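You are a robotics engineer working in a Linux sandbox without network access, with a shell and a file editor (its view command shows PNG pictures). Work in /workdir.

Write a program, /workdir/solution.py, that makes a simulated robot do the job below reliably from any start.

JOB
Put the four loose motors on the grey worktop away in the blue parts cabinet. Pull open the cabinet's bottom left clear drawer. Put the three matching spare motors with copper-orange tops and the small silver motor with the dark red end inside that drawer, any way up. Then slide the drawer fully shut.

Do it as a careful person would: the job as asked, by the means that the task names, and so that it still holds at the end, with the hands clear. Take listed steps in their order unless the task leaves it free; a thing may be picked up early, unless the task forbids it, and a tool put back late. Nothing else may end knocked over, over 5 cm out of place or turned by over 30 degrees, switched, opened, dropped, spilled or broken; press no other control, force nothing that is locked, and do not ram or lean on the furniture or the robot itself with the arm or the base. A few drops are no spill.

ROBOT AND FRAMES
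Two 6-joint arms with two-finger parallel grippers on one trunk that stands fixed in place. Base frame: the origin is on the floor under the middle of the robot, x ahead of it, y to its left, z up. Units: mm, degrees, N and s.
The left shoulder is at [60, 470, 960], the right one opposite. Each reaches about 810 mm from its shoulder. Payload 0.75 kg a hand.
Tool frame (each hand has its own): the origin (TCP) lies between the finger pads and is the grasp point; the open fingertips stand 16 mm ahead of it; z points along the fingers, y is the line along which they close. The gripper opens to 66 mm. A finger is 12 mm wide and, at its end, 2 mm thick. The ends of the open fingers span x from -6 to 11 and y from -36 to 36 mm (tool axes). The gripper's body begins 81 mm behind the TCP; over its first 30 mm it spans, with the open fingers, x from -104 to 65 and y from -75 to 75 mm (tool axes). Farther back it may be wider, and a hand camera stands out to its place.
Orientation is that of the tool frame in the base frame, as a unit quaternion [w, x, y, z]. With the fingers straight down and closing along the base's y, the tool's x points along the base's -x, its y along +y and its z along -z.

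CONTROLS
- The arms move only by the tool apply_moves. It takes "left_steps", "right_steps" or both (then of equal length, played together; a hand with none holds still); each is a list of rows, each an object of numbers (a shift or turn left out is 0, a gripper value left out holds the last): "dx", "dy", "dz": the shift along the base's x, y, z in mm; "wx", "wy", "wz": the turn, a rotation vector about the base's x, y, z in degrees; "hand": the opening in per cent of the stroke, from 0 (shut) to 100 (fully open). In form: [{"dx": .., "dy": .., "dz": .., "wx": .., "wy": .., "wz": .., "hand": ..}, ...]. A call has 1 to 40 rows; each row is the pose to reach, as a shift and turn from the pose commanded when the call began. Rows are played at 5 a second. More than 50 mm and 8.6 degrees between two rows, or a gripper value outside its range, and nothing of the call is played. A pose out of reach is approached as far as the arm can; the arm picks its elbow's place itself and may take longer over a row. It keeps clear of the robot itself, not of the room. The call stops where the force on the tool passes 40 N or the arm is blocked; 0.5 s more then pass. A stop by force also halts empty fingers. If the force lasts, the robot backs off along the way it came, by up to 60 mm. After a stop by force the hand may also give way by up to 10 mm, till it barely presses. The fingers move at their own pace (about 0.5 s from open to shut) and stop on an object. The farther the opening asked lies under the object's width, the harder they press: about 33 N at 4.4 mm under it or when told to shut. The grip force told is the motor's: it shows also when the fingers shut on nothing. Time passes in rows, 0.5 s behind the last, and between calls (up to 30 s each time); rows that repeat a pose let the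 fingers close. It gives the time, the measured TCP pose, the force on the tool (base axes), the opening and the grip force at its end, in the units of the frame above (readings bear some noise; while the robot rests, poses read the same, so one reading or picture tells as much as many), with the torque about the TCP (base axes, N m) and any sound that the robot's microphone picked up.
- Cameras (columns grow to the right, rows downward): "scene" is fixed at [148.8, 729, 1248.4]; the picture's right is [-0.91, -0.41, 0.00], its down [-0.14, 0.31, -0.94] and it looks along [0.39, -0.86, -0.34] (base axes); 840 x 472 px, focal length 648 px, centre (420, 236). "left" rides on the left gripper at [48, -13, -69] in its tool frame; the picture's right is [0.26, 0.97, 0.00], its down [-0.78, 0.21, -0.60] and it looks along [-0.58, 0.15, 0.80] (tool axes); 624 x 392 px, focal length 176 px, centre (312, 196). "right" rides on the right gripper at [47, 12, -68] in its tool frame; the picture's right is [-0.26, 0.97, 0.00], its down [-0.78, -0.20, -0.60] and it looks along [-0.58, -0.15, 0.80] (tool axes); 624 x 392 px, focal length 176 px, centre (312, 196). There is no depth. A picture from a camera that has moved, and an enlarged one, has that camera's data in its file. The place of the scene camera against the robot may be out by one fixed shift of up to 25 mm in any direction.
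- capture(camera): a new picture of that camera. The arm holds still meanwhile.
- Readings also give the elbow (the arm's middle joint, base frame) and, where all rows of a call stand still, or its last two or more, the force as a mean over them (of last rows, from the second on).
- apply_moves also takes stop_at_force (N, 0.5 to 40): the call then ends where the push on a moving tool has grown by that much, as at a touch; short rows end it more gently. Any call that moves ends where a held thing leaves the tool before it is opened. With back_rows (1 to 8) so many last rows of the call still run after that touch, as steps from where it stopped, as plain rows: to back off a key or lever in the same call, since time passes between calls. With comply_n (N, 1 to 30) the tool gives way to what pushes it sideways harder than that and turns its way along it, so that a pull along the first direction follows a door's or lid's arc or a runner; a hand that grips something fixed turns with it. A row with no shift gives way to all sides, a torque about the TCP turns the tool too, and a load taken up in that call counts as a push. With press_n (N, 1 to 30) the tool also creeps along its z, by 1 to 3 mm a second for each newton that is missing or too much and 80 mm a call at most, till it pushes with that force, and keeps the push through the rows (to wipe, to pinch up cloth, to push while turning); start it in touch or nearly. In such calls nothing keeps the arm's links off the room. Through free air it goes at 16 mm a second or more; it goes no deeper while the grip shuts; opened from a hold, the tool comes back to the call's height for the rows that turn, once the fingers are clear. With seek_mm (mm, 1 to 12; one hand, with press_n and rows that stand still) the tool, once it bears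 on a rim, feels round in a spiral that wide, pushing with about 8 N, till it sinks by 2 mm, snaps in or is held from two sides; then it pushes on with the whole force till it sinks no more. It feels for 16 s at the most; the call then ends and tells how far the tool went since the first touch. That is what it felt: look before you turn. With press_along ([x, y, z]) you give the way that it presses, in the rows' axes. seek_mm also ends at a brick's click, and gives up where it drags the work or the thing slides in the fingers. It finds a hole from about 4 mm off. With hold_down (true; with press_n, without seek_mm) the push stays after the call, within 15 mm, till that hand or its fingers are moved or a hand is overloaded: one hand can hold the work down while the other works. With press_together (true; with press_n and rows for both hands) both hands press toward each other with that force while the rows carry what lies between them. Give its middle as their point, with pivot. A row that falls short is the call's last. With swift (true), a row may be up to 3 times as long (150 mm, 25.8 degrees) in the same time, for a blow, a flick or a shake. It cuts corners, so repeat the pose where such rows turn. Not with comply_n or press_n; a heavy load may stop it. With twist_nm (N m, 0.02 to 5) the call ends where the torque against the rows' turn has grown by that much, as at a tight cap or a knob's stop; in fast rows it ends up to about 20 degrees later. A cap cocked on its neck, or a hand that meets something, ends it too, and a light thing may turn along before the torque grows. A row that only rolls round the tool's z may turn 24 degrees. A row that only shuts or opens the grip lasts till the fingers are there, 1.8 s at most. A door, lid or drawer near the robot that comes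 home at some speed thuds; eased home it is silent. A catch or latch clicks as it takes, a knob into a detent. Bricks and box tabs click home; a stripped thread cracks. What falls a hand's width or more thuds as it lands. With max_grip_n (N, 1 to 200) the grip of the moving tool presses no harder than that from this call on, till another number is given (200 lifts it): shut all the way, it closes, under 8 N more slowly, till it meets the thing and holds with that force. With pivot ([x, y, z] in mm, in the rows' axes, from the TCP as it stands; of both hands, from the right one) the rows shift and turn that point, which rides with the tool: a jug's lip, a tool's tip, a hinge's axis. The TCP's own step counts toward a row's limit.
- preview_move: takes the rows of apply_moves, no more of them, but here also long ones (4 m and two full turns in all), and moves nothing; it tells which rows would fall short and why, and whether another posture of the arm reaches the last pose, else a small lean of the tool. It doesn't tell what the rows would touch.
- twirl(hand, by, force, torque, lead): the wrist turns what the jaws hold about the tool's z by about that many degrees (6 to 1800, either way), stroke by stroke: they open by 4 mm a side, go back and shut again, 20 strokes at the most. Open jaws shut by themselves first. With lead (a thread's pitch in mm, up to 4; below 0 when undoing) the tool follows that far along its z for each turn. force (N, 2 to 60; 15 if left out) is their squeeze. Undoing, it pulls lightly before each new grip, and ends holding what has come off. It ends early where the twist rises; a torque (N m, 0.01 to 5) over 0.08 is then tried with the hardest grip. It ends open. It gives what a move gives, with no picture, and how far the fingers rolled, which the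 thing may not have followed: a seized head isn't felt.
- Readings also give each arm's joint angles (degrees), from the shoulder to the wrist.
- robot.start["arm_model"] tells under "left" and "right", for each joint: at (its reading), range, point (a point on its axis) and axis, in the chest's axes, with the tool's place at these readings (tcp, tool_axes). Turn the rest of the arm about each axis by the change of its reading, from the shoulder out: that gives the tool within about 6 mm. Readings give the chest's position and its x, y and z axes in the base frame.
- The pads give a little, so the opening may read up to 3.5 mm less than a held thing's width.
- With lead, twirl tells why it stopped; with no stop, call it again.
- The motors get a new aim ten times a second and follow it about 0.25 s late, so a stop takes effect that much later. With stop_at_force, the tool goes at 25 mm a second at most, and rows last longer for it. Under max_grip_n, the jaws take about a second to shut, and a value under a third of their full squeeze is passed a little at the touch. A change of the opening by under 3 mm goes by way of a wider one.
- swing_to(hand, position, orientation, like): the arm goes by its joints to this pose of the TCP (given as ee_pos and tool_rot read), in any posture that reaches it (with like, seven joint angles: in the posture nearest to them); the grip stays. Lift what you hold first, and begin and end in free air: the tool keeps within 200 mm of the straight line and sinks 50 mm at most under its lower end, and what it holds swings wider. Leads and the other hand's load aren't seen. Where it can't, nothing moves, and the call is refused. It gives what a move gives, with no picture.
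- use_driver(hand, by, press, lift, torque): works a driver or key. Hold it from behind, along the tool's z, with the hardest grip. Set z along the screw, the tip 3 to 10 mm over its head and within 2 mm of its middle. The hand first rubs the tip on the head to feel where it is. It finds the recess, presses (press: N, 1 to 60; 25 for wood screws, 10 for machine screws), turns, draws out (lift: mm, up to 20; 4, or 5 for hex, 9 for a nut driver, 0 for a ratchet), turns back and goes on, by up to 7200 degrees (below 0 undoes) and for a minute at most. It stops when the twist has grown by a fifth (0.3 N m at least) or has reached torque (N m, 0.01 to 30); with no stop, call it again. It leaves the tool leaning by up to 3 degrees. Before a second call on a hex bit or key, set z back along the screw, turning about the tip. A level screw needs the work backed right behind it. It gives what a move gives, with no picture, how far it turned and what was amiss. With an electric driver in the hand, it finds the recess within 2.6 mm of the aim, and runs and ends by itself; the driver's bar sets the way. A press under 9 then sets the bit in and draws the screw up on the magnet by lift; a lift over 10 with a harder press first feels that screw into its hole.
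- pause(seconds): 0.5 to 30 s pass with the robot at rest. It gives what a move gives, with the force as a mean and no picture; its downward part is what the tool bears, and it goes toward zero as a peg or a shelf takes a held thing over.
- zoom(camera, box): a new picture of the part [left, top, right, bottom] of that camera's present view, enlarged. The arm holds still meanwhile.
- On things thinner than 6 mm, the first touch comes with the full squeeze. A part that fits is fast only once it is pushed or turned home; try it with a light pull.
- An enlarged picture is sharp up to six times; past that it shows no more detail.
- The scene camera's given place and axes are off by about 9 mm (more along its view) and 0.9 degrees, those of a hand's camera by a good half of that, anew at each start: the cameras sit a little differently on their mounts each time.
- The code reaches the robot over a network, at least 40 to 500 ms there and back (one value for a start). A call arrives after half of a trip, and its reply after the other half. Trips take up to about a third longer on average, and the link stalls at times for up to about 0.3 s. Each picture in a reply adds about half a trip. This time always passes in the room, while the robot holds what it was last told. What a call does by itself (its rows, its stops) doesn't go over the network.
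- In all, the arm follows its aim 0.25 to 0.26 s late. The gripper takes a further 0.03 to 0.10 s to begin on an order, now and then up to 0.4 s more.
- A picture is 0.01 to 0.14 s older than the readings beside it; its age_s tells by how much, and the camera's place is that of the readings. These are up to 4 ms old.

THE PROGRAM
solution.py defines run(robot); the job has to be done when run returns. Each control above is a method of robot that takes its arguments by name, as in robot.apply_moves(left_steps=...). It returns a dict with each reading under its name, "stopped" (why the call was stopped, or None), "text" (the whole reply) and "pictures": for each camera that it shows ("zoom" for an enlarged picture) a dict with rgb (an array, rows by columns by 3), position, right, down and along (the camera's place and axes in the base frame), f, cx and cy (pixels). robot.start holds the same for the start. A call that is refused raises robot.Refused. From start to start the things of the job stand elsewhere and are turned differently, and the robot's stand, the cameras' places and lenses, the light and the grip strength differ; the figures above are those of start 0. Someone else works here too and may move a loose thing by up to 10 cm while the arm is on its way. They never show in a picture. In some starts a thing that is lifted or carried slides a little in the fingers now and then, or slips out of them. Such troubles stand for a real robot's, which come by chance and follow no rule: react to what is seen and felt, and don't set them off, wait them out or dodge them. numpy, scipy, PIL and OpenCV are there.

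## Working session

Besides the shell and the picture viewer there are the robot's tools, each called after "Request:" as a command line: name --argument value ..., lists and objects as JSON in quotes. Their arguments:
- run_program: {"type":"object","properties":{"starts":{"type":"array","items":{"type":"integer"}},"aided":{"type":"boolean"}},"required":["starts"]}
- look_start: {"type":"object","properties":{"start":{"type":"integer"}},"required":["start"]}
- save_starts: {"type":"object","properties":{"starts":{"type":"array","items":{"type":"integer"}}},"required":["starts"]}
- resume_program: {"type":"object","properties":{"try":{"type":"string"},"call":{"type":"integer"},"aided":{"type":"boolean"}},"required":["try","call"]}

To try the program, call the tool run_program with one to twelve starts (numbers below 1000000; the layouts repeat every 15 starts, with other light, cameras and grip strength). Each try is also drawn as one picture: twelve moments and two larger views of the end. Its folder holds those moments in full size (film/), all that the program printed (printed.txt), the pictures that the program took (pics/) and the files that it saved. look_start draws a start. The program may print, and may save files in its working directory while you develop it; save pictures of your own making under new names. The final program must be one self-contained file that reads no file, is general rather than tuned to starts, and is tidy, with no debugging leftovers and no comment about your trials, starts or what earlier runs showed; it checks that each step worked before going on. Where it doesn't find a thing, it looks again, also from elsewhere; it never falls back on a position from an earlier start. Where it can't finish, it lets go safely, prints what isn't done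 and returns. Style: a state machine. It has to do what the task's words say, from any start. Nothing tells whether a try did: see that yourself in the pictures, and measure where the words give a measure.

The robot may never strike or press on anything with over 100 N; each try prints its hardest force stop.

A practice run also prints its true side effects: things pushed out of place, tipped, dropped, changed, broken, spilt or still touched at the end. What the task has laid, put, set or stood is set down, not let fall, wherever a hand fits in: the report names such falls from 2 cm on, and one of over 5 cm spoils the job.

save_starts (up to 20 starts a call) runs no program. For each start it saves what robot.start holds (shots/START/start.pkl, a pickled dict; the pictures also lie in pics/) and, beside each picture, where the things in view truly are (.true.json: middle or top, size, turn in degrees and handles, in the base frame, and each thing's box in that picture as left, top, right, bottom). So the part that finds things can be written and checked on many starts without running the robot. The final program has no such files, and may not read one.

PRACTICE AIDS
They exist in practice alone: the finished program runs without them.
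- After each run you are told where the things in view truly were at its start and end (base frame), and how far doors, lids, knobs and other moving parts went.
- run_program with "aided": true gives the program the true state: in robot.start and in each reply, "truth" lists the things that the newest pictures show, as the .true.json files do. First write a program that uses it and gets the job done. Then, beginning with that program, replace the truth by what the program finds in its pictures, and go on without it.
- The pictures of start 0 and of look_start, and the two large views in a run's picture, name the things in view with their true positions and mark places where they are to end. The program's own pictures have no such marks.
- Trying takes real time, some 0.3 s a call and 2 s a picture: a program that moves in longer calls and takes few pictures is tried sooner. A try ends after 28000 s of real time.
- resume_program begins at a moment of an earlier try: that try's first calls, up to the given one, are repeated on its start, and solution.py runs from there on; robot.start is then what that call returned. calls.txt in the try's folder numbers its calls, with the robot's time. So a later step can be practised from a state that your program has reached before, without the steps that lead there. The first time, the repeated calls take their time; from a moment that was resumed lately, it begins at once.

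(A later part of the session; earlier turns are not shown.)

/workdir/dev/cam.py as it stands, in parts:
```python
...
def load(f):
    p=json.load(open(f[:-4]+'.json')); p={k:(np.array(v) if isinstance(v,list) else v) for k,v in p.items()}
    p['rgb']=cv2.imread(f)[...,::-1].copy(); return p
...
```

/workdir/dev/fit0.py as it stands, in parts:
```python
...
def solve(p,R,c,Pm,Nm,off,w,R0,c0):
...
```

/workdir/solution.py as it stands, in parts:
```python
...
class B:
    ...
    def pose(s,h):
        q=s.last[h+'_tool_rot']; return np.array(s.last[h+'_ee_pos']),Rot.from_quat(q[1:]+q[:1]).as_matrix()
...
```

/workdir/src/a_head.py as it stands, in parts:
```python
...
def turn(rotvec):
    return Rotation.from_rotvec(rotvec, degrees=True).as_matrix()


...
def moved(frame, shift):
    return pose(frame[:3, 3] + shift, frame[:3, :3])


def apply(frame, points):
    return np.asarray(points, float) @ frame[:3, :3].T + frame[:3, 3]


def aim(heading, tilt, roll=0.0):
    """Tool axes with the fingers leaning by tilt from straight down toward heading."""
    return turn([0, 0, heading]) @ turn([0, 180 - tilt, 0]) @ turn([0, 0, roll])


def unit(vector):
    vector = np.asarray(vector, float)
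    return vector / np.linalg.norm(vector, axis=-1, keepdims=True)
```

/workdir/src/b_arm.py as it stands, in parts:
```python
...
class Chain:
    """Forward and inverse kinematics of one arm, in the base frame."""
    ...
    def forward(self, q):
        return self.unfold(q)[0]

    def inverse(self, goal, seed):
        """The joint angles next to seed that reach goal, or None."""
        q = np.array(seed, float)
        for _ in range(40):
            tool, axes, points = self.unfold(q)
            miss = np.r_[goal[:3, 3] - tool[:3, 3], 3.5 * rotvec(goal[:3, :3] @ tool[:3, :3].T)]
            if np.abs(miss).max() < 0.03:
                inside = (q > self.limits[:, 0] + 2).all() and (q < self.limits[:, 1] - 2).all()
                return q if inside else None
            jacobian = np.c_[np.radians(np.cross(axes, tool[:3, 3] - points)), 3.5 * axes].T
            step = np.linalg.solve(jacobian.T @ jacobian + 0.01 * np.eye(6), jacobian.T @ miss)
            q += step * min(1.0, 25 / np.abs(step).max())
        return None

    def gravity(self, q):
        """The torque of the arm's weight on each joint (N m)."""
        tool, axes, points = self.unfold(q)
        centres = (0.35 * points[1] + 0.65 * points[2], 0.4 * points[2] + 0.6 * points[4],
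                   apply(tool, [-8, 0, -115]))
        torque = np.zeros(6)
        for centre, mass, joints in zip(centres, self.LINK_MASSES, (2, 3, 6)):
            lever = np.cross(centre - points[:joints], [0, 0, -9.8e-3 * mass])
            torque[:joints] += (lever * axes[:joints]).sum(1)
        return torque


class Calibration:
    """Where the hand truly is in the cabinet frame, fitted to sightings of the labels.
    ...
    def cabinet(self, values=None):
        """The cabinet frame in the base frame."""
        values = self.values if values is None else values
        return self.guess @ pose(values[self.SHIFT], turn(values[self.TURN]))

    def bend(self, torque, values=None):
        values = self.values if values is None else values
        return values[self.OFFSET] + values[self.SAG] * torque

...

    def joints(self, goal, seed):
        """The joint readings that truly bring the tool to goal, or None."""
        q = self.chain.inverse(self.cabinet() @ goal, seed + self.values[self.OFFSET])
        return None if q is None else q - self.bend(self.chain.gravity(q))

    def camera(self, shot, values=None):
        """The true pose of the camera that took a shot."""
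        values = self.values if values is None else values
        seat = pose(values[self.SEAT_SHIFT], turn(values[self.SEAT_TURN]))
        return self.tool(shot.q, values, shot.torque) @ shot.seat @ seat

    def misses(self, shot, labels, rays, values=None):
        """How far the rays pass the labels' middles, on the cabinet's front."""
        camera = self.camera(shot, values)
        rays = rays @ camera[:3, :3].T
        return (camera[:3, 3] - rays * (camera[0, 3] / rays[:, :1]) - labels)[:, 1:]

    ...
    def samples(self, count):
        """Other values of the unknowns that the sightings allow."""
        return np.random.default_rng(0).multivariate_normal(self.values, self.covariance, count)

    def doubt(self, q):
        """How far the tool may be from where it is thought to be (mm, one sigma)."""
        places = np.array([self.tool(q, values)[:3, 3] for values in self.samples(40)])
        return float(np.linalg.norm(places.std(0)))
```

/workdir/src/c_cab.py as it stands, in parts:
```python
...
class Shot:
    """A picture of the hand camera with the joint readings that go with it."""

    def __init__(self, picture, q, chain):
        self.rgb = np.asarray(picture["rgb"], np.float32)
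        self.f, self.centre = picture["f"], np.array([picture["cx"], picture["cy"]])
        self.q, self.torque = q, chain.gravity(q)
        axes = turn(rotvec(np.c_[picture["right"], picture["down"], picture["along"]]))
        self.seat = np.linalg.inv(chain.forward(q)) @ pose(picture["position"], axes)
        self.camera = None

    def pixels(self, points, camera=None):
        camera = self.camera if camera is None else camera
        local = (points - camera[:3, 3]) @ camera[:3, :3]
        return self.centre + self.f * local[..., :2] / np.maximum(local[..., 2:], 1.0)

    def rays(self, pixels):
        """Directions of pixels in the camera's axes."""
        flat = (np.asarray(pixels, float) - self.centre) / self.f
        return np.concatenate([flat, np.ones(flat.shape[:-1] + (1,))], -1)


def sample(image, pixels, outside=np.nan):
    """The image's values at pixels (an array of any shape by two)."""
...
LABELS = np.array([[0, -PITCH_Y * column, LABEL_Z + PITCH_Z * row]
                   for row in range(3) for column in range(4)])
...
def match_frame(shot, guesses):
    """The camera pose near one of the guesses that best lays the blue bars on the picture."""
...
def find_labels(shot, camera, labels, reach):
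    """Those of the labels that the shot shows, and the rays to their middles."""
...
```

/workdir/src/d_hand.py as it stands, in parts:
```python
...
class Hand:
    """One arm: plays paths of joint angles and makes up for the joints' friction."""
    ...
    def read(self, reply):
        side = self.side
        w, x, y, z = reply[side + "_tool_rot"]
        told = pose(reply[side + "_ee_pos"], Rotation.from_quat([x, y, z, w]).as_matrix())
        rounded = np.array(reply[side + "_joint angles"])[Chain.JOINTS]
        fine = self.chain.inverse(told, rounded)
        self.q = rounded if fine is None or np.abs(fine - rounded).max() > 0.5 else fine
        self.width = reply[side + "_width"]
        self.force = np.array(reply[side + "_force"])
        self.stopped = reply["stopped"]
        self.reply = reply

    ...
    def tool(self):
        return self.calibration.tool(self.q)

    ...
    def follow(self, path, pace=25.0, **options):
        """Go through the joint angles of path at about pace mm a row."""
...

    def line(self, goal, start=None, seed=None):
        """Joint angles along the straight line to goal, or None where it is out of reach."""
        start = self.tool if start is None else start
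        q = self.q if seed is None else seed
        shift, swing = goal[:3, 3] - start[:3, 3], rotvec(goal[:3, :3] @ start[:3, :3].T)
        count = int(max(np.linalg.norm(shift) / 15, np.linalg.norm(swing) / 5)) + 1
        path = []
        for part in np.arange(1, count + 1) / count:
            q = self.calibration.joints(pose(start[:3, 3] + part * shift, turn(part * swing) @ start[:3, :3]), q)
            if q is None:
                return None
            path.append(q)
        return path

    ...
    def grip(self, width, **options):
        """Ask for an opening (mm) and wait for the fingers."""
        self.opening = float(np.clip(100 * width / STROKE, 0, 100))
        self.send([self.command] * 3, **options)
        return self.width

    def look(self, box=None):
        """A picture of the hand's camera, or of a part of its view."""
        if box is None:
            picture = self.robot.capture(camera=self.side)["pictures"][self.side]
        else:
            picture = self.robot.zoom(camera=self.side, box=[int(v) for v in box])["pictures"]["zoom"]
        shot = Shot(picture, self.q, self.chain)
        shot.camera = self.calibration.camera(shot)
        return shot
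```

```bash
cd /workdir && cat > dev/build.py <<'E'
import sys,glob
# usage: build.py [dev files...]  -> solution.py
src=''.join(open(f).read().rstrip('\n')+'\n\n\n' for f in sorted(glob.glob('/workdir/src/[a-z]_*.py')))
for f in sys.argv[1:]: src+=open(f).read().rstrip('\n')+'\n\n\n'
open('/workdir/solution.py','w').write(src.rstrip('\n')+'\n')
E
cat > dev/wrap.py <<'E'
import pickle as _pk, traceback as _tb, time as _time
_LOG=[]
class _Proxy:
    def __init__(s,robot):
        s._r=robot; s.start=robot.start; s.Refused=robot.Refused; s.tag=''; s.truth=robot.start.get('truth')
        _LOG.append(('start',{},{k:v for k,v in robot.start.items() if k!='pictures'}))
    def __getattr__(s,name):
        f=getattr(s._r,name)
        def call(**k):
            r=f(**k)
            _LOG.append((name,dict(k,tag=s.tag),{a:b for a,b in r.items() if a!='pictures'}))
            if r.get('truth'): s.truth=r['truth']
            return r
        return call
def _note(kind,**k): _NOTES.append((len(_LOG)-1,kind,k))
_NOTES=[]
_inner_run=run
def run(robot):
    try: _inner_run(_Proxy(robot))
    except Exception: print(_tb.format_exc()[-1500:])
    finally:
        _pk.dump(_LOG,open('log.pkl','wb')); _pk.dump(_NOTES,open('notes.pkl','wb'))
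E
python3 - <<'E'
import re
p='/workdir/src/c_cab.py'; s=open(p).read()
s=s.replace('''    def __init__(self, picture, q, chain):
''','''    def __init__(self, picture, q, width, chain):
''').replace('''        self.camera = None

''','''        self.camera = None
        self.open = np.ones(self.rgb.shape[:2], np.float32)
        for finger in fingers(width + 2, 20):
            ahead = finger[apply(np.linalg.inv(self.seat), finger)[:, 2] > 8]
            cv2.fillConvexPoly(self.open, cv2.convexHull(np.int32(self.pixels(ahead, self.seat))), 0)

''').replace('''    def rays(self, pixels):''','''    def shows(self, points, camera=None):
        """Which of the points lie in the picture and not behind a finger."""
        return sample(self.open, self.pixels(points, camera), 0) > 0.99

    def scale(self, points):
        """Pixels for each mm at the points."""
        return self.f / np.linalg.norm(points - self.camera[:3, 3], axis=-1)

    def rays(self, pixels):''')
open(p,'w').write(s)
p='/workdir/src/d_hand.py'; s=open(p).read()
s=s.replace("Shot(picture, self.q, self.chain)","Shot(picture, self.q, self.width, self.chain)")
open(p,'w').write(s)
E
cat > src/b_shape.py <<'E'
# ---------------------------------------------------------------- the hand's shape (tool frame)

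# A finger from its tip up: z, x from, x to, inner and outer face beyond half the opening.
FINGER = np.array([[16.5, -4, 8, 0, 2], [0, -9.5, 11, 2, 9.5], [-28, -22, 18, 5, 23],
                   [-42, -27, 27, 6, 26.5], [-70, -21, 22, 7, 26.5]])
# Rail, motor housing, the two cameras and the wrist: an outline in x and z, and a span of y.
BODY = (([(-20, -70), (20, -70), (28, -86), (28, -95), (-30, -95), (-30, -86)], (-75, 75)),
        ([(-38, -82), (15, -82), (15, -130), (-38, -130)], (-35, 35)),
        ([(-38, -82), (-104, -93), (-112, -113), (-68, -133), (-38, -110)], (-22, 22)),
        ([(42, -68), (63, -68), (63, -91), (28, -93)], (-24, -2)),
        ([(-25, -130), (25, -130), (25, -220), (-25, -220)], (-30, 30)))


def loft(rings, spacing):
    """Points on the skin that is stretched over a row of outlines."""
    def fill(rows):
        parts = [np.linspace(a, b, 1 + int(np.linalg.norm(b - a, axis=-1).max() / spacing), endpoint=False)
                 for a, b in zip(rows, rows[1:])]
        return np.concatenate(parts + [rows[-1:]])
    return np.concatenate([fill(np.r_[ring, ring[:1]])[:-1] for ring in fill(np.array(rings, float))])


def fingers(width, spacing):
    """Points on each of the two fingers at this opening."""
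    finger = loft([[(a, inner, z), (b, inner, z), (b, outer, z), (a, outer, z)]
                   for z, a, b, inner, outer in FINGER], spacing) + [0, width / 2, 0]
    return finger, finger * [1, -1, 1]


def hand_points(width):
    """Points on the whole hand at this opening."""
    body = [loft([[(x, y, z) for x, z in outline] for y in span], 10) for outline, span in BODY]
    return np.concatenate([*fingers(width, 5), *body])
E
cat > src/e_sight.py <<'E'
# ---------------------------------------------------------------- looking

def enlarge(hand, whole, points, scale, most):
    """Enlarged shots that cover the points which the whole view shows too small."""
    height, width = whole.open.shape
    points = points[whole.shows(points) & (whole.scale(points) < scale)]
    shots = []
    while len(points) and len(shots) < most:
        size = np.array([width, height]) * np.clip(whole.scale(points).min() / scale, 1 / 6, 0.7)
        pixels = whole.pixels(points)
        corners = np.clip(np.stack(np.meshgrid(np.arange(0, width, 8), np.arange(0, height, 8)), -1)
                          .reshape(-1, 2), 0, [width, height] - size)
        margin = size / 2 - np.abs(pixels - corners[:, None] - size / 2)
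        worth = np.clip(margin.min(2) / (0.08 * size[1]), 0, 1)
        best = np.argmax(worth.sum(1))
        shots.append(hand.look(np.r_[corners[best], corners[best] + size]))
        points = points[worth[best] < 0.3]
    return shots


def sight_cabinet(hand, whole, labels=LABELS):
    """Improve the calibration with the labels in view; tells how many were found."""
    calibration, camera = hand.calibration, whole.camera
    if not calibration.sightings:
        random, count = np.random.default_rng(0), 25000
        guesses = np.tile(camera, (count, 1, 1))
        guesses[:, :3, :3] = turn(random.normal(0, 3, (count, 3))) @ camera[:3, :3]
        guesses[:, :3, 3] += random.uniform(-1, 1, (count, 3)) * [110, 200, 15]
        camera = match_frame(whole, guesses)[0]
    elif calibration.doubt(hand.q) > 2.5:
        camera = match_frame(whole, np.array([calibration.camera(whole, values)
                                              for values in calibration.samples(300)]))[0]
    whole.camera = camera
    ends = np.concatenate([labels + [0, side * (LABEL_HALF[0] + 6), 0] for side in (-1, 0, 1)])
    shots = enlarge(hand, whole, ends, 1.4, 2) + [whole]
    count = 0
    for reach in (6, 4):
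        found = [find_labels(shot, camera, labels, reach) for shot in shots]
        seen, first = np.unique(np.concatenate([part[0] for part in found]), axis=0, return_index=True)
        rays = np.concatenate([part[1] for part in found])[first]
        if len(seen) <= count or len(seen) < (1 if calibration.sightings else 6):
            break
        if not calibration.add(whole, seen, rays):
            break
        count, camera = len(seen), calibration.camera(whole)
    whole.camera = calibration.camera(whole)
    return count
E
cat > dev/p3.py <<'E'
def run(robot):
    np.set_printoptions(precision=1,suppress=True,linewidth=200)
    L,R=Hand(robot,'left'),Hand(robot,'right')
    def base(h,p,ax): return np.linalg.inv(h.calibration.cabinet())@pose(p,ax)
    def jgo(h,goal,roll=0):
        seed=h.q.copy(); 
        q=h.calibration.joints(goal,np.array([30,10,70,0,60,30+roll*1.0]) if h is L else seed)
        n=int(np.abs(q-h.q).max()/5)+1
        h.follow(np.linspace(h.q,q,n+1)[1:],35)
        _note('go',goal=goal,tool=h.tool,qw=q,q=h.q,lead=h.lead.copy(),stopped=h.stopped)
    R.go(base(R,[250,-380,1060],aim(20,0)),35)
    if L.tool[2,3]<230: L.go(moved(L.tool,[40,0,270-L.tool[2,3]]),35)
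    robot.tag='c0'; jgo(L,base(L,[350,145,1057],aim(-15,55)))
    out=[sight_cabinet(L,L.look())]
    grid=np.array([[x,y,12] for x in range(-330,0,20) for y in range(-330,100,20)],float)
    def survey(w):
        robot.tag='s'+robot.tag
        sh=enlarge(L,w,grid,1.5,2); _note('survey',q=L.q,values=L.calibration.values)
    for k,(p,a,s) in enumerate([((-260,-90,240),(-20,20,0),1),((-208,-80,170),(-20,25,45),0),((-150,-130,170),(-20,25,-50),0),((-170,-60,170),(-15,45,-110),0),((-140,-40,150),(-15,55,-180),0),((-110,-20,150),(-15,35,-180),0),((-320,-90,220),(-10,5,0),1),((-170,-110,200),(-10,20,0),1),((-158,0,130),(0,55,0),0)]):
        robot.tag='c%d'%(k+1); jgo(L,pose(p,aim(*a)),a[2]); w=L.look(); out.append(sight_cabinet(L,w))
        _note('cal',values=L.calibration.values,miss=L.calibration.misses(*L.calibration.sightings[-1]))
        if s: survey(w)
    print(out,'doubt %.1f'%L.calibration.doubt(L.q))
    _note('final',values=L.calibration.values,cov=L.calibration.covariance)
    if DRAWER: drawer(robot,L,jgo)
def drawer(robot,L,jgo):
    robot.tag='h'
    def scene(X,w):
        p=robot.start['pictures']['scene']; d=apply(L.calibration.cabinet(),X)-p['position']; z=d@p['along']
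        u=np.clip(p['cx']+p['f']*(d@p['right'])/z,w,840-w); v=np.clip(p['cy']+p['f']*(d@p['down'])/z,w*.562,472-w*.562)
        robot.zoom(camera='scene',box=[int(u-w),int(v-w*.562),int(u+w),int(v+w*.562)])
    def go(p,a,**k):
        g=pose(p,aim(*a)); ok=L.go(g,**k); _note('go',goal=g,tool=L.tool,q=L.q,lead=L.lead.copy(),stopped=L.stopped,force=L.force); return ok
    A=(0,55,0)
    go((-60,0,70),A,within=1.5); sight_cabinet(L,L.look())
    go((-19,0,63),A,pace=8,within=1.2); L.look(); scene([-10,0,57],100)
    print('grip',L.grip(0),L.tool[:3,3]); L.look(); scene([-10,0,57],100)
    go((-143,0,63),A,pace=10); print('pulled',L.tool[:3,3],L.force,L.width,L.stopped); L.look(); scene([-60,0,57],130)
    L.grip(66); go((-185,0,90),A,pace=12); L.look(); go((-200,0,160),(0,40,0)); L.look(); scene([-60,0,57],110)
    robot.tag='d'
    for p,a in (((-150,-110,130),(20,20,40)),((-110,-10,160),(-10,20,0)),((-100,0,150),(0,20,-180)),((-100,-60,150),(-20,20,-100))):
        jgo(L,pose(p,aim(*a)),a[2]); w=L.look(); enlarge(L,w,np.array([[x,y,z] for x in(-125,-60,0) for y in(-43,43) for z in(10,70)],float),2.5,2)
DRAWER=True
E
python3 dev/build.py dev/p3.py dev/wrap.py && python3 -c "
exec(open('solution.py').read()); print(hand_points(30).shape)"
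```

```text
(1895, 3)
```

Request:
run_program --starts '[13,8]' --aided true

```text
start 13: the program ran to its end; ended at 21 s after 19 calls; force stops 0; side effects: none; picture: runs/005_start13/film.png
truly, at the start (base frame, mm): bottom left parts cabinet drawer middle [715.0, 205.0, 820.0], slid to 0.0 (shut 0.0, open 125.0); spare motor middle [411.0, 242.0, 799.0], turned -49.0 degrees; spare motor middle [369.0, 82.0, 799.0], turned -124.0 degrees; spare motor middle [429.0, 123.0, 799.0], turned -135.0 degrees; small brushed motor middle [504.0, 68.0, 792.0], turned -90.0 degrees; pen pot middle [420.0, -120.0, 829.0], turned -90.0 degrees; kitchen scale tare button middle [268.0, 414.0, 769.0], slid to -0.0 (shut 0.0, open 2.0); pencil middle [550.0, 43.0, 784.0], turned -78.0 degrees; top left parts cabinet drawer middle [715.0, 205.0, 1015.0], slid to 0.0 (shut 0.0, open 125.0); kitchen scale middle [350.0, 475.0, 759.0], turned -86.0 degrees; top second parts cabinet drawer middle [715.0, 108.0, 1015.0], slid to 0.0 (shut 0.0, open 125.0); middle left parts cabinet drawer middle [715.0, 205.0, 917.0], slid to 0.0 (shut 0.0, open 125.0); top third parts cabinet drawer middle [715.0, 11.0, 1015.0], slid to 0.0 (shut 0.0, open 125.0); top right parts cabinet drawer middle [715.0, -86.0, 1015.0], slid to 0.0 (shut 0.0, open 125.0)
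truly, at the end (base frame, mm): bottom left parts cabinet drawer middle [715.0, 205.0, 820.0], slid to 0.0 (shut 0.0, open 125.0); spare motor middle [411.0, 242.0, 799.0], turned -49.0 degrees; bottom left parts cabinet drawer inside top [717.0, 205.0, 792.0], turned -90.0 degrees; spare motor middle [369.0, 82.0, 799.0], turned -124.0 degrees; spare motor middle [429.0, 123.0, 799.0], turned -135.0 degrees; small brushed motor middle [504.0, 68.0, 792.0], turned -90.0 degrees; pencil middle [550.0, 43.0, 784.0], turned -78.0 degrees; middle second parts cabinet drawer middle [715.0, 108.0, 917.0], slid to 0.0 (shut 0.0, open 125.0); middle third parts cabinet drawer middle [715.0, 11.0, 917.0], slid to 0.0 (shut 0.0, open 125.0); top second parts cabinet drawer middle [715.0, 108.0, 1015.0], slid to 0.0 (shut 0.0, open 125.0); pen pot middle [420.0, -120.0, 829.0], turned -90.0 degrees; top third parts cabinet drawer middle [715.0, 11.0, 1015.0], slid to 0.0 (shut 0.0, open 125.0); small servo middle [697.0, 106.0, 806.0], turned -80.0 degrees; small servo middle [697.0, 9.0, 806.0], turned -80.0 degrees; bottom second parts cabinet drawer middle [715.0, 108.0, 820.0], slid to 0.0 (shut 0.0, open 125.0); middle left parts cabinet drawer middle [715.0, 205.0, 917.0], slid to 0.0 (shut 0.0, open 125.0)
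truly, parts that move: bottom left parts cabinet drawer slides from 0 (shut) to 125 (open) mm: 0 at the start, 0 to 0 on the way, 0 at the end; kitchen scale tare button slides from 0 (shut) to 2 (open) mm: -0 at the start, -0 to -0 on the way, -0 at the end; top left parts cabinet drawer slides from 0 (shut) to 125 (open) mm: 0 at the start, 0 to 0 on the way, 0 at the end; top second parts cabinet drawer slides from 0 (shut) to 125 (open) mm: 0 at the start, 0 to 0 on the way, 0 at the end; middle left parts cabinet drawer slides from 0 (shut) to 125 (open) mm: 0 at the start, 0 to 0 on the way, 0 at the end; top third parts cabinet drawer slides from 0 (shut) to 125 (open) mm: 0 at the start, 0 to 0 on the way, 0 at the end; top right parts cabinet drawer slides from 0 (shut) to 125 (open) mm: 0 at the start, 0 to 0 on the way, 0 at the end; middle second parts cabinet drawer slides from 0 (shut) to 125 (open) mm: 0 at the start, 0 to 0 on the way, 0 at the end
Traceback (most recent call last):
  File "solution.py", line 603, in run
    try: _inner_run(_Proxy(robot))
         ~~~~~~~~~~^^^^^^^^^^^^^^^
  File "solution.py", line 559, in run
    robot.tag='c%d'%(k+1); jgo(L,pose(p,aim(*a)),a[2]); w=L.look(); out.append(sight_cabinet(L,w))
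                           ~~~^^^^^^^^^^^^^^^^^^^^^^^^
  File "solution.py", line 547, in jgo
    n=int(np.abs(q-h.q).max()/5)+1
                 ~^~~~
TypeError: unsupported operand type(s) for -: 'NoneType' and 'float'

start 8: the program ran to its end; ended at 32 s after 19 calls; force stops 0; side effects: none; picture: runs/005_start8/film.png
truly, at the start (base frame, mm): bottom left parts cabinet drawer middle [765.0, 256.0, 820.0], slid to 0.0 (shut 0.0, open 125.0); spare motor middle [474.0, 276.0, 799.0], turned -105.0 degrees; spare motor middle [397.0, -33.0, 799.0], turned -4.0 degrees; spare motor middle [492.0, 129.0, 799.0], turned 171.0 degrees; small brushed motor middle [478.0, 56.0, 792.0], turned 4.0 degrees; pen pot middle [470.0, -70.0, 829.0], turned -90.0 degrees; kitchen scale tare button middle [318.0, 464.0, 769.0], slid to -0.0 (shut 0.0, open 2.0); kitchen scale middle [400.0, 525.0, 759.0], turned -86.0 degrees; top left parts cabinet drawer middle [765.0, 256.0, 1015.0], slid to 0.0 (shut 0.0, open 125.0); pencil middle [553.0, 40.0, 784.0], turned -78.0 degrees; middle left parts cabinet drawer middle [765.0, 256.0, 917.0], slid to 0.0 (shut 0.0, open 125.0); steel parts dish middle [595.0, 550.0, 767.0], turned -90.0 degrees; test button middle [463.0, 643.0, 771.0], slid to -0.0 (shut 0.0, open 3.0); top second parts cabinet drawer middle [765.0, 159.0, 1015.0], slid to 0.0 (shut 0.0, open 125.0); cell tester middle [450.0, 670.0, 765.0], turned -99.0 degrees
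truly, at the end (base frame, mm): bottom left parts cabinet drawer middle [765.0, 256.0, 820.0], slid to 0.0 (shut 0.0, open 125.0); spare motor middle [474.0, 276.0, 799.0], turned -105.0 degrees; bottom left parts cabinet drawer inside top [766.0, 256.0, 792.0], turned -90.0 degrees; spare motor middle [492.0, 129.0, 799.0], turned 171.0 degrees; small brushed motor middle [478.0, 56.0, 792.0], turned 4.0 degrees; pencil middle [553.0, 40.0, 784.0], turned -78.0 degrees; middle second parts cabinet drawer middle [765.0, 159.0, 917.0], slid to 0.0 (shut 0.0, open 125.0); top second parts cabinet drawer middle [765.0, 159.0, 1015.0], slid to 0.0 (shut 0.0, open 125.0); middle third parts cabinet drawer middle [765.0, 62.0, 917.0], slid to 0.0 (shut 0.0, open 125.0); pen pot middle [470.0, -70.0, 829.0], turned -90.0 degrees; top third parts cabinet drawer middle [765.0, 62.0, 1015.0], slid to 0.0 (shut 0.0, open 125.0); small servo middle [747.0, 157.0, 806.0], turned -80.0 degrees; small servo middle [747.0, 60.0, 806.0], turned -80.0 degrees; middle left parts cabinet drawer middle [765.0, 256.0, 917.0], slid to 0.0 (shut 0.0, open 125.0); bottom second parts cabinet drawer middle [765.0, 159.0, 820.0], slid to 0.0 (shut 0.0, open 125.0); top left parts cabinet drawer middle [765.0, 256.0, 1015.0], slid to 0.0 (shut 0.0, open 125.0)
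truly, parts that move: bottom left parts cabinet drawer slides from 0 (shut) to 125 (open) mm: 0 at the start, 0 to 0 on the way, 0 at the end; kitchen scale tare button slides from 0 (shut) to 2 (open) mm: -0 at the start, -0 to -0 on the way, -0 at the end; top left parts cabinet drawer slides from 0 (shut) to 125 (open) mm: 0 at the start, 0 to 0 on the way, 0 at the end; middle left parts cabinet drawer slides from 0 (shut) to 125 (open) mm: 0 at the start, 0 to 0 on the way, 0 at the end; test button slides from 0 (shut) to 3 (open) mm: -0 at the start, -0 to -0 on the way, -0 at the end; top second parts cabinet drawer slides from 0 (shut) to 125 (open) mm: 0 at the start, 0 to 0 on the way, 0 at the end; top third parts cabinet drawer slides from 0 (shut) to 125 (open) mm: 0 at the start, 0 to 0 on the way, 0 at the end; middle second parts cabinet drawer slides from 0 (shut) to 125 (open) mm: 0 at the start, 0 to 0 on the way, 0 at the end
Traceback (most recent call last):
  File "solution.py", line 603, in run
    try: _inner_run(_Proxy(robot))
         ~~~~~~~~~~^^^^^^^^^^^^^^^
  File "solution.py", line 559, in run
    robot.tag='c%d'%(k+1); jgo(L,pose(p,aim(*a)),a[2]); w=L.look(); out.append(sight_cabinet(L,w))
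                           ~~~^^^^^^^^^^^^^^^^^^^^^^^^
  File "solution.py", line 547, in jgo
    n=int(np.abs(q-h.q).max()/5)+1
                 ~^~~~
TypeError: unsupported operand type(s) for -: 'NoneType' and 'float'
```

```bash
cd /workdir && python3 - <<'E'
p='/workdir/src/b_arm.py'; s=open(p).read()
i=s.index('    def inverse(self'); j=s.index('    def gravity(self')
s=s[:i]+'''    def inverse(self, goals):
        """The joint angles that reach each of the goals, elbow up and wrist bent; NaN if none do."""
        axes, (_, shoulder, elbow, _, wrist, _) = self.axes, self.points
        motion = goals.reshape(-1, 4, 4) @ np.linalg.inv(self.tool)
        reach = motion[:, :3, :3] @ wrist + motion[:, :3, 3] - shoulder
        upper, fore = shoulder - elbow, wrist - elbow
        q = np.zeros((len(motion), 6))

        def step(joint):
            return turn(q[:, joint, None] * axes[joint])

        def fold(joint, a, b, cosine):
            now = angle_about(axes[joint], a, b)
            return np.sign(now) * np.degrees(np.arccos(np.clip(cosine, -1, 1))) - now

        cosine = (upper @ upper + fore @ fore - (reach ** 2).sum(1)) / (2 * norm(upper) * norm(fore))
        q[:, 0] = angle_about(axes[0], wrist - shoulder, reach)
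        q[:, 2] = fold(2, upper, fore, cosine)
        q[:, 1] = angle_about(axes[1], step(2) @ fore - upper, np.einsum("nji,nj->ni", step(0), reach))
        rest = (step(0) @ step(1) @ step(2)).transpose(0, 2, 1) @ motion[:, :3, :3]
        q[:, 4] = fold(4, axes[3], axes[5], rest @ axes[5] @ axes[3])
        q[:, 3] = angle_about(axes[3], step(4) @ axes[5], rest @ axes[5])
        q[:, 5] = angle_about(axes[5], axes[4], (step(3) @ step(4)).transpose(0, 2, 1) @ rest @ axes[4])
        q = (q + self.zero + 180) % 360 - 180
        q[(np.abs(cosine) > 1) | ((q < self.limits[:, 0]) | (q > self.limits[:, 1])).any(1)] = np.nan
        return q.reshape(goals.shape[:-2] + (6,))

'''+s[j:]
i=s.index('    def joints(self'); j=s.index('    def camera(self')
s=s[:i]+'''    def joints(self, goal):
        """The joint readings that truly bring the tool to goal, or None."""
        q = self.chain.inverse(self.cabinet() @ goal)
        return None if np.isnan(q).any() else q - self.bend(self.chain.gravity(q))

'''+s[j:]
open(p,'w').write(s)
p='/workdir/src/a_head.py'; s=open(p).read()
i=s.index('def unit(')
s=s[:i]+'''def norm(vectors):
    return np.linalg.norm(vectors, axis=-1)


def unit(vectors):
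    return vectors / norm(vectors)[..., None]


def angle_about(axis, a, b):
    """The turn about axis that brings direction a closest to b."""
    return np.degrees(np.arctan2(np.cross(a, b) @ axis, (a * b).sum(-1) - (a @ axis) * (b @ axis)))
'''
open(p,'w').write(s)
p='/workdir/src/d_hand.py'; s=open(p).read()
s=s.replace('''        fine = self.chain.inverse(told, rounded)
        self.q = rounded if fine is None or np.abs(fine - rounded).max() > 0.5 else fine
''','''        fine = self.chain.inverse(told)
        self.q = fine if np.abs(fine - rounded).max() < 0.5 else rounded
''').replace('''    def line(self, goal, start=None, seed=None):''','''    def line(self, goal, start=None):''').replace('''        q = self.q if seed is None else seed
''','').replace("@ start[:3, :3]), q)","@ start[:3, :3]))")
open(p,'w').write(s)
E
python3 dev/build.py && python3 - <<'E'
import pickle
exec(open('/workdir/solution.py').read())
np.set_printoptions(precision=2,suppress=True,linewidth=200)
rng=np.random.default_rng(0)
for k in (0,2,5):
    s=pickle.load(open(f'/workdir/shots/{k}/start.pkl','rb'))
    for side in('left','right'):
        ch=Chain(s,side)
        Q=rng.uniform([-10,-30,20,-120,10,-170],[60,50,130,120,110,170],(200,6))
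        G=np.array([ch.forward(q) for q in Q]); Q2=ch.inverse(G)
        G2=np.array([ch.forward(q) for q in Q2 if not np.isnan(q).any()])
        print(k,side,np.isnan(Q2).any(1).sum(),np.nanmax(np.abs(Q2-Q),0),np.abs(G2-G[~np.isnan(Q2).any(1)])[:,:3,3].max())
L=pickle.load(open('/workdir/runs/004_start3/log.pkl','rb')); ch=Chain(L[0][2],'left')
for n,k,r in L[1:60]:
    if n=='apply_moves':
        w,x,y,z=r['left_tool_rot']; T=pose(r['left_ee_pos'],Rotation.from_quat([x,y,z,w]).as_matrix())
        print(ch.inverse(T)-np.array(r['left_joint angles'])[Chain.JOINTS],np.array(r['left_joint angles'])[Chain.JOINTS])
s=pickle.load(open(f'/workdir/shots/0/start.pkl','rb')); ch=Chain(s,'left'); cal=Calibration(ch)
for p,a in [((-170,-60,170),(-15,45,-110)),((-170,-60,170),(-15,45,110)),((-140,-40,150),(-15,55,-180)),((-110,-20,150),(-15,35,-180)),((-50,0,40),(0,20,-180)),((-50,0,40),(-20,20,-180)),((-50,0,40),(-20,20,160)),((-50,0,40),(0,30,-180)),((-50,0,40),(0,30,0)),((-50,0,40),(0,30,60))]: print(p,a,cal.joints(pose(p,aim(*a))))
E
```

```text
0 left 0 [179.87  16.71   0.25 184.35   5.93  15.79] 0.23044985895739956
0 right 1 [180.13  24.59   0.28 212.1   31.22 326.57] 0.2439639767534345
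2 left 1 [179.94  12.77   0.25 200.93  25.92  23.49] 0.46580198494689284
2 right 0 [181.07  14.97   0.25 209.14  23.69  34.66] 0.3823639907272991
5 left 0 [180.32  11.2    0.16 187.66  26.3   19.5 ] 0.18798303588562248
5 right 2 [179.98  15.88   0.05 177.86   1.04  17.3 ] 0.0769287553660547
[-0.03 -0.01  0.05  0.   -0.03 -0.01] [49.4  0.5 80.9 -0.1 99.1 49.1]
[ 0.03  0.02  0.1  -0.26 -0.03  0.42] [ 64.4  -6.2 114.2 -58.   46.8  81.3]
[-0.04 -0.1   0.03 -0.07 -0.06 -0.  ] [ 51.2   9.8  86.3 -10.9  66.9  33.8]
[-0.06  0.01  0.12 -0.05 -0.03  0.07] [ 48.7  15.4  91.5 -15.1  45.9  31.5]
[ 0.03 -0.04  0.06 -0.18  0.01  0.19] [ 53.7  29.3  80.9 -12.3  37.1  21.4]
[-0.   -0.04 -0.02  0.03  0.01 -0.04] [ 54.3  33.   77.3 -40.1  37.5  59.5]
[-0.01  0.01  0.01 -0.13 -0.06  0.08] [ 47.5  32.4  82.9 -25.   37.3  43.5]
[ 0.02 -0.02  0.07 -0.1  -0.09  0.03] [ 46.3  33.   71.2 -13.9  54.1  71.9]
[-0.   -0.02 -0.02 -0.06  0.07  0.09] [ 46.8  20.4  94.2 -14.4  45.7   5. ]
[ 0.02 -0.05  0.05 -0.09 -0.11  0.1 ] [ 43.8   5.4 118.  -16.2  42.2  43.6]
[ 0.1  -0.08  0.01 -0.21  0.05  0.18] [ 35.5   3.6 125.8 -36.   16.1  46.9]
(-170, -60, 170) (-15, 45, -110) None
(-170, -60, 170) (-15, 45, 110) [ 45.99  16.53 101.15 -46.64  30.12 -44.54]
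(-140, -40, 150) (-15, 55, -180) [ 42.51  19.27 107.34 -86.02  22.3  -77.73]
(-110, -20, 150) (-15, 35, -180) [  35.18   23.79   89.13  -20.01   35.39 -146.75]
(-50, 0, 40) (0, 20, -180) [  29.79   48.23   62.8   -12.47   52.06 -144.02]
(-50, 0, 40) (-20, 20, -180) [  27.39   46.58   65.99   -3.43   47.58 -170.76]
(-50, 0, 40) (-20, 20, 160) [  27.4    46.58   65.99   -3.45   47.59 -150.74]
(-50, 0, 40) (0, 30, -180) [  31.53   44.09   73.95  -24.93   38.41 -132.05]
(-50, 0, 40) (0, 30, 0) [ 31.52  44.11  73.89 -24.79  38.5   47.82]
(-50, 0, 40) (0, 30, 60) [ 31.53  44.11  73.89 -24.87  38.52 -12.11]
```

```bash
cd /workdir && python3 - <<'E'
p='/workdir/src/b_arm.py'; s=open(p).read()
s=s.replace('''    def gravity(self, q):''','''    def solve(self, goal):
        """The joint angles for one goal, polished against the forward model, or None."""
        q = self.inverse(goal)
        if not np.isnan(q).any():
            q = 2 * q - self.inverse(self.forward(q))
        return None if np.isnan(q).any() else q

    def gravity(self, q):''').replace('''        q = self.chain.inverse(self.cabinet() @ goal)
        return None if np.isnan(q).any() else q''','''        q = self.chain.solve(self.cabinet() @ goal)
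        return None if q is None else q''')
open(p,'w').write(s)
p='/workdir/src/d_hand.py'; s=open(p).read()
s=s.replace('''self.chain.inverse(told)
        self.q = fine if np.abs(fine - rounded).max() < 0.5 else rounded''','''self.chain.solve(told)
        self.q = rounded if fine is None or np.abs(fine - rounded).max() > 0.5 else fine''')
open(p,'w').write(s)
p='/workdir/dev/p3.py'; s=open(p).read()
s=s.replace("q=h.calibration.joints(goal,np.array([30,10,70,0,60,30+roll*1.0]) if h is L else seed)","q=h.calibration.joints(goal)")
s=s.replace("((-208,-80,170),(-20,25,45),0),((-150,-130,170),(-20,25,-50),0),((-170,-60,170),(-15,45,-110),0),((-140,-40,150),(-15,55,-180),0),((-110,-20,150),(-15,35,-180),0)","((-150,-130,170),(-20,25,-60),0),((-208,-80,170),(-20,25,45),0),((-170,-60,170),(-15,45,110),0),((-140,-40,150),(-5,55,180),0),((-110,-20,150),(0,35,180),0)")
s=s.replace("(0,20,-180)),((-100,-60,150),(-20,20,-100))","(0,20,180)),((-100,-60,150),(-20,20,100))")
open(p,'w').write(s)
E
python3 dev/build.py dev/p3.py dev/wrap.py
```

```text
(no output)
```

Request:
run_program --starts '[13,8]' --aided true

```text
start 13: the program ran to its end; ended at 86 s after 86 calls; force stops 0; side effects: none; picture: runs/006_start13/film.png
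truly, at the start (base frame, mm): bottom left parts cabinet drawer middle [715.0, 205.0, 820.0], slid to 0.0 (shut 0.0, open 125.0); spare motor middle [411.0, 242.0, 799.0], turned -49.0 degrees; spare motor middle [369.0, 82.0, 799.0], turned -124.0 degrees; spare motor middle [429.0, 123.0, 799.0], turned -135.0 degrees; small brushed motor middle [504.0, 68.0, 792.0], turned -90.0 degrees; pen pot middle [420.0, -120.0, 829.0], turned -90.0 degrees; kitchen scale tare button middle [268.0, 414.0, 769.0], slid to -0.0 (shut 0.0, open 2.0); pencil middle [550.0, 43.0, 784.0], turned -78.0 degrees; top left parts cabinet drawer middle [715.0, 205.0, 1015.0], slid to 0.0 (shut 0.0, open 125.0); kitchen scale middle [350.0, 475.0, 759.0], turned -86.0 degrees; top second parts cabinet drawer middle [715.0, 108.0, 1015.0], slid to 0.0 (shut 0.0, open 125.0); middle left parts cabinet drawer middle [715.0, 205.0, 917.0], slid to 0.0 (shut 0.0, open 125.0); top third parts cabinet drawer middle [715.0, 11.0, 1015.0], slid to 0.0 (shut 0.0, open 125.0); top right parts cabinet drawer middle [715.0, -86.0, 1015.0], slid to 0.0 (shut 0.0, open 125.0)
truly, at the end (base frame, mm): bottom left parts cabinet drawer middle [593.0, 205.0, 820.0], slid to 122.4 (shut 0.0, open 125.0); spare motor middle [411.0, 242.0, 799.0], turned -49.0 degrees; bottom left parts cabinet drawer inside top [594.0, 205.0, 792.0], turned -90.0 degrees; spare motor middle [369.0, 82.0, 799.0], turned -124.0 degrees; spare motor middle [429.0, 123.0, 799.0], turned -135.0 degrees; small brushed motor middle [504.0, 68.0, 792.0], turned -90.0 degrees; pencil middle [550.0, 43.0, 784.0], turned -78.0 degrees; middle second parts cabinet drawer middle [715.0, 108.0, 917.0], slid to 0.0 (shut 0.0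, open 125.0); middle left parts cabinet drawer middle [715.0, 205.0, 917.0], slid to 0.0 (shut 0.0, open 125.0); top second parts cabinet drawer middle [715.0, 108.0, 1015.0], slid to 0.0 (shut 0.0, open 125.0); top left parts cabinet drawer middle [715.0, 205.0, 1015.0], slid to 0.0 (shut 0.0, open 125.0); small servo middle [697.0, 106.0, 806.0], turned -80.0 degrees; bottom second parts cabinet drawer middle [715.0, 108.0, 820.0], slid to 0.0 (shut 0.0, open 125.0); middle third parts cabinet drawer middle [715.0, 11.0, 917.0], slid to 0.0 (shut 0.0, open 125.0); top third parts cabinet drawer middle [715.0, 11.0, 1015.0], slid to 0.0 (shut 0.0, open 125.0); bottom third parts cabinet drawer middle [715.0, 11.0, 820.0], slid to 0.0 (shut 0.0, open 125.0)
truly, parts that move: bottom left parts cabinet drawer slides from 0 (shut) to 125 (open) mm: 0 at the start, 0 to 122.4 on the way, 122.4 at the end; kitchen scale tare button slides from 0 (shut) to 2 (open) mm: -0 at the start, -0 to -0 on the way, -0 at the end; top left parts cabinet drawer slides from 0 (shut) to 125 (open) mm: 0 at the start, 0 to 0 on the way, 0 at the end; top second parts cabinet drawer slides from 0 (shut) to 125 (open) mm: 0 at the start, 0 to 0 on the way, 0 at the end; middle left parts cabinet drawer slides from 0 (shut) to 125 (open) mm: 0 at the start, 0 to 0 on the way, 0 at the end; top third parts cabinet drawer slides from 0 (shut) to 125 (open) mm: 0 at the start, 0 to 0 on the way, 0 at the end; top right parts cabinet drawer slides from 0 (shut) to 125 (open) mm: 0 at the start, 0 to 0 on the way, 0 at the end; middle second parts cabinet drawer slides from 0 (shut) to 125 (open) mm: 0 at the start, 0 to 0 on the way, 0 at the end
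[10, 7, 6, 5, 5, 4, 3, 8, 6, 5] doubt 0.8
grip 55.4 [-19.1   0.7  62.7]
pulled [-141.     0.5   62.8] [13.  -8.  -5.3] 55.4 None

start 8: the program ran to its end; ended at 138 s after 85 calls; force stops 0; side effects: none; picture: runs/006_start8/film.png
truly, at the start (base frame, mm): bottom left parts cabinet drawer middle [765.0, 256.0, 820.0], slid to 0.0 (shut 0.0, open 125.0); spare motor middle [474.0, 276.0, 799.0], turned -105.0 degrees; spare motor middle [397.0, -33.0, 799.0], turned -4.0 degrees; spare motor middle [492.0, 129.0, 799.0], turned 171.0 degrees; small brushed motor middle [478.0, 56.0, 792.0], turned 4.0 degrees; pen pot middle [470.0, -70.0, 829.0], turned -90.0 degrees; kitchen scale tare button middle [318.0, 464.0, 769.0], slid to -0.0 (shut 0.0, open 2.0); kitchen scale middle [400.0, 525.0, 759.0], turned -86.0 degrees; top left parts cabinet drawer middle [765.0, 256.0, 1015.0], slid to 0.0 (shut 0.0, open 125.0); pencil middle [553.0, 40.0, 784.0], turned -78.0 degrees; middle left parts cabinet drawer middle [765.0, 256.0, 917.0], slid to 0.0 (shut 0.0, open 125.0); steel parts dish middle [595.0, 550.0, 767.0], turned -90.0 degrees; test button middle [463.0, 643.0, 771.0], slid to -0.0 (shut 0.0, open 3.0); top second parts cabinet drawer middle [765.0, 159.0, 1015.0], slid to 0.0 (shut 0.0, open 125.0); cell tester middle [450.0, 670.0, 765.0], turned -99.0 degrees
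truly, at the end (base frame, mm): bottom left parts cabinet drawer middle [640.0, 256.0, 820.0], slid to 124.8 (shut 0.0, open 125.0); spare motor middle [474.0, 276.0, 799.0], turned -105.0 degrees; bottom left parts cabinet drawer inside top [642.0, 256.0, 792.0], turned -90.0 degrees; spare motor middle [397.0, -33.0, 799.0], turned -4.0 degrees; spare motor middle [492.0, 129.0, 799.0], turned 171.0 degrees; small brushed motor middle [478.0, 56.0, 792.0], turned 4.0 degrees; middle second parts cabinet drawer middle [765.0, 159.0, 917.0], slid to 0.0 (shut 0.0, open 125.0); middle left parts cabinet drawer middle [765.0, 256.0, 917.0], slid to 0.0 (shut 0.0, open 125.0); top second parts cabinet drawer middle [765.0, 159.0, 1015.0], slid to 0.0 (shut 0.0, open 125.0); top left parts cabinet drawer middle [765.0, 256.0, 1015.0], slid to 0.0 (shut 0.0, open 125.0); small servo middle [747.0, 157.0, 806.0], turned -80.0 degrees; bottom second parts cabinet drawer middle [765.0, 159.0, 820.0], slid to 0.0 (shut 0.0, open 125.0); pencil middle [553.0, 40.0, 784.0], turned -78.0 degrees; middle third parts cabinet drawer middle [765.0, 62.0, 917.0], slid to 0.0 (shut 0.0, open 125.0); top third parts cabinet drawer middle [765.0, 62.0, 1015.0], slid to 0.0 (shut 0.0, open 125.0); bottom third parts cabinet drawer middle [765.0, 62.0, 820.0], slid to 0.0 (shut 0.0, open 125.0)
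truly, parts that move: bottom left parts cabinet drawer slides from 0 (shut) to 125 (open) mm: 0 at the start, 0 to 124.8 on the way, 124.8 at the end; kitchen scale tare button slides from 0 (shut) to 2 (open) mm: -0 at the start, -0 to -0 on the way, -0 at the end; top left parts cabinet drawer slides from 0 (shut) to 125 (open) mm: 0 at the start, 0 to 0 on the way, 0 at the end; middle left parts cabinet drawer slides from 0 (shut) to 125 (open) mm: 0 at the start, 0 to 0 on the way, 0 at the end; test button slides from 0 (shut) to 3 (open) mm: -0 at the start, -0 to -0 on the way, -0 at the end; top second parts cabinet drawer slides from 0 (shut) to 125 (open) mm: 0 at the start, 0 to 0 on the way, 0 at the end; top third parts cabinet drawer slides from 0 (shut) to 125 (open) mm: 0 at the start, 0 to 0 on the way, 0 at the end; middle second parts cabinet drawer slides from 0 (shut) to 125 (open) mm: 0 at the start, 0 to 0 on the way, 0 at the end
[9, 7, 5, 6, 6, 4, 3, 6, 6, 6] doubt 0.7
grip 55.6 [-16.6  -0.   66.2]
pulled [-141.5    0.4   66.1] [16.1 -7.6 -3.1] 55.6 None
```

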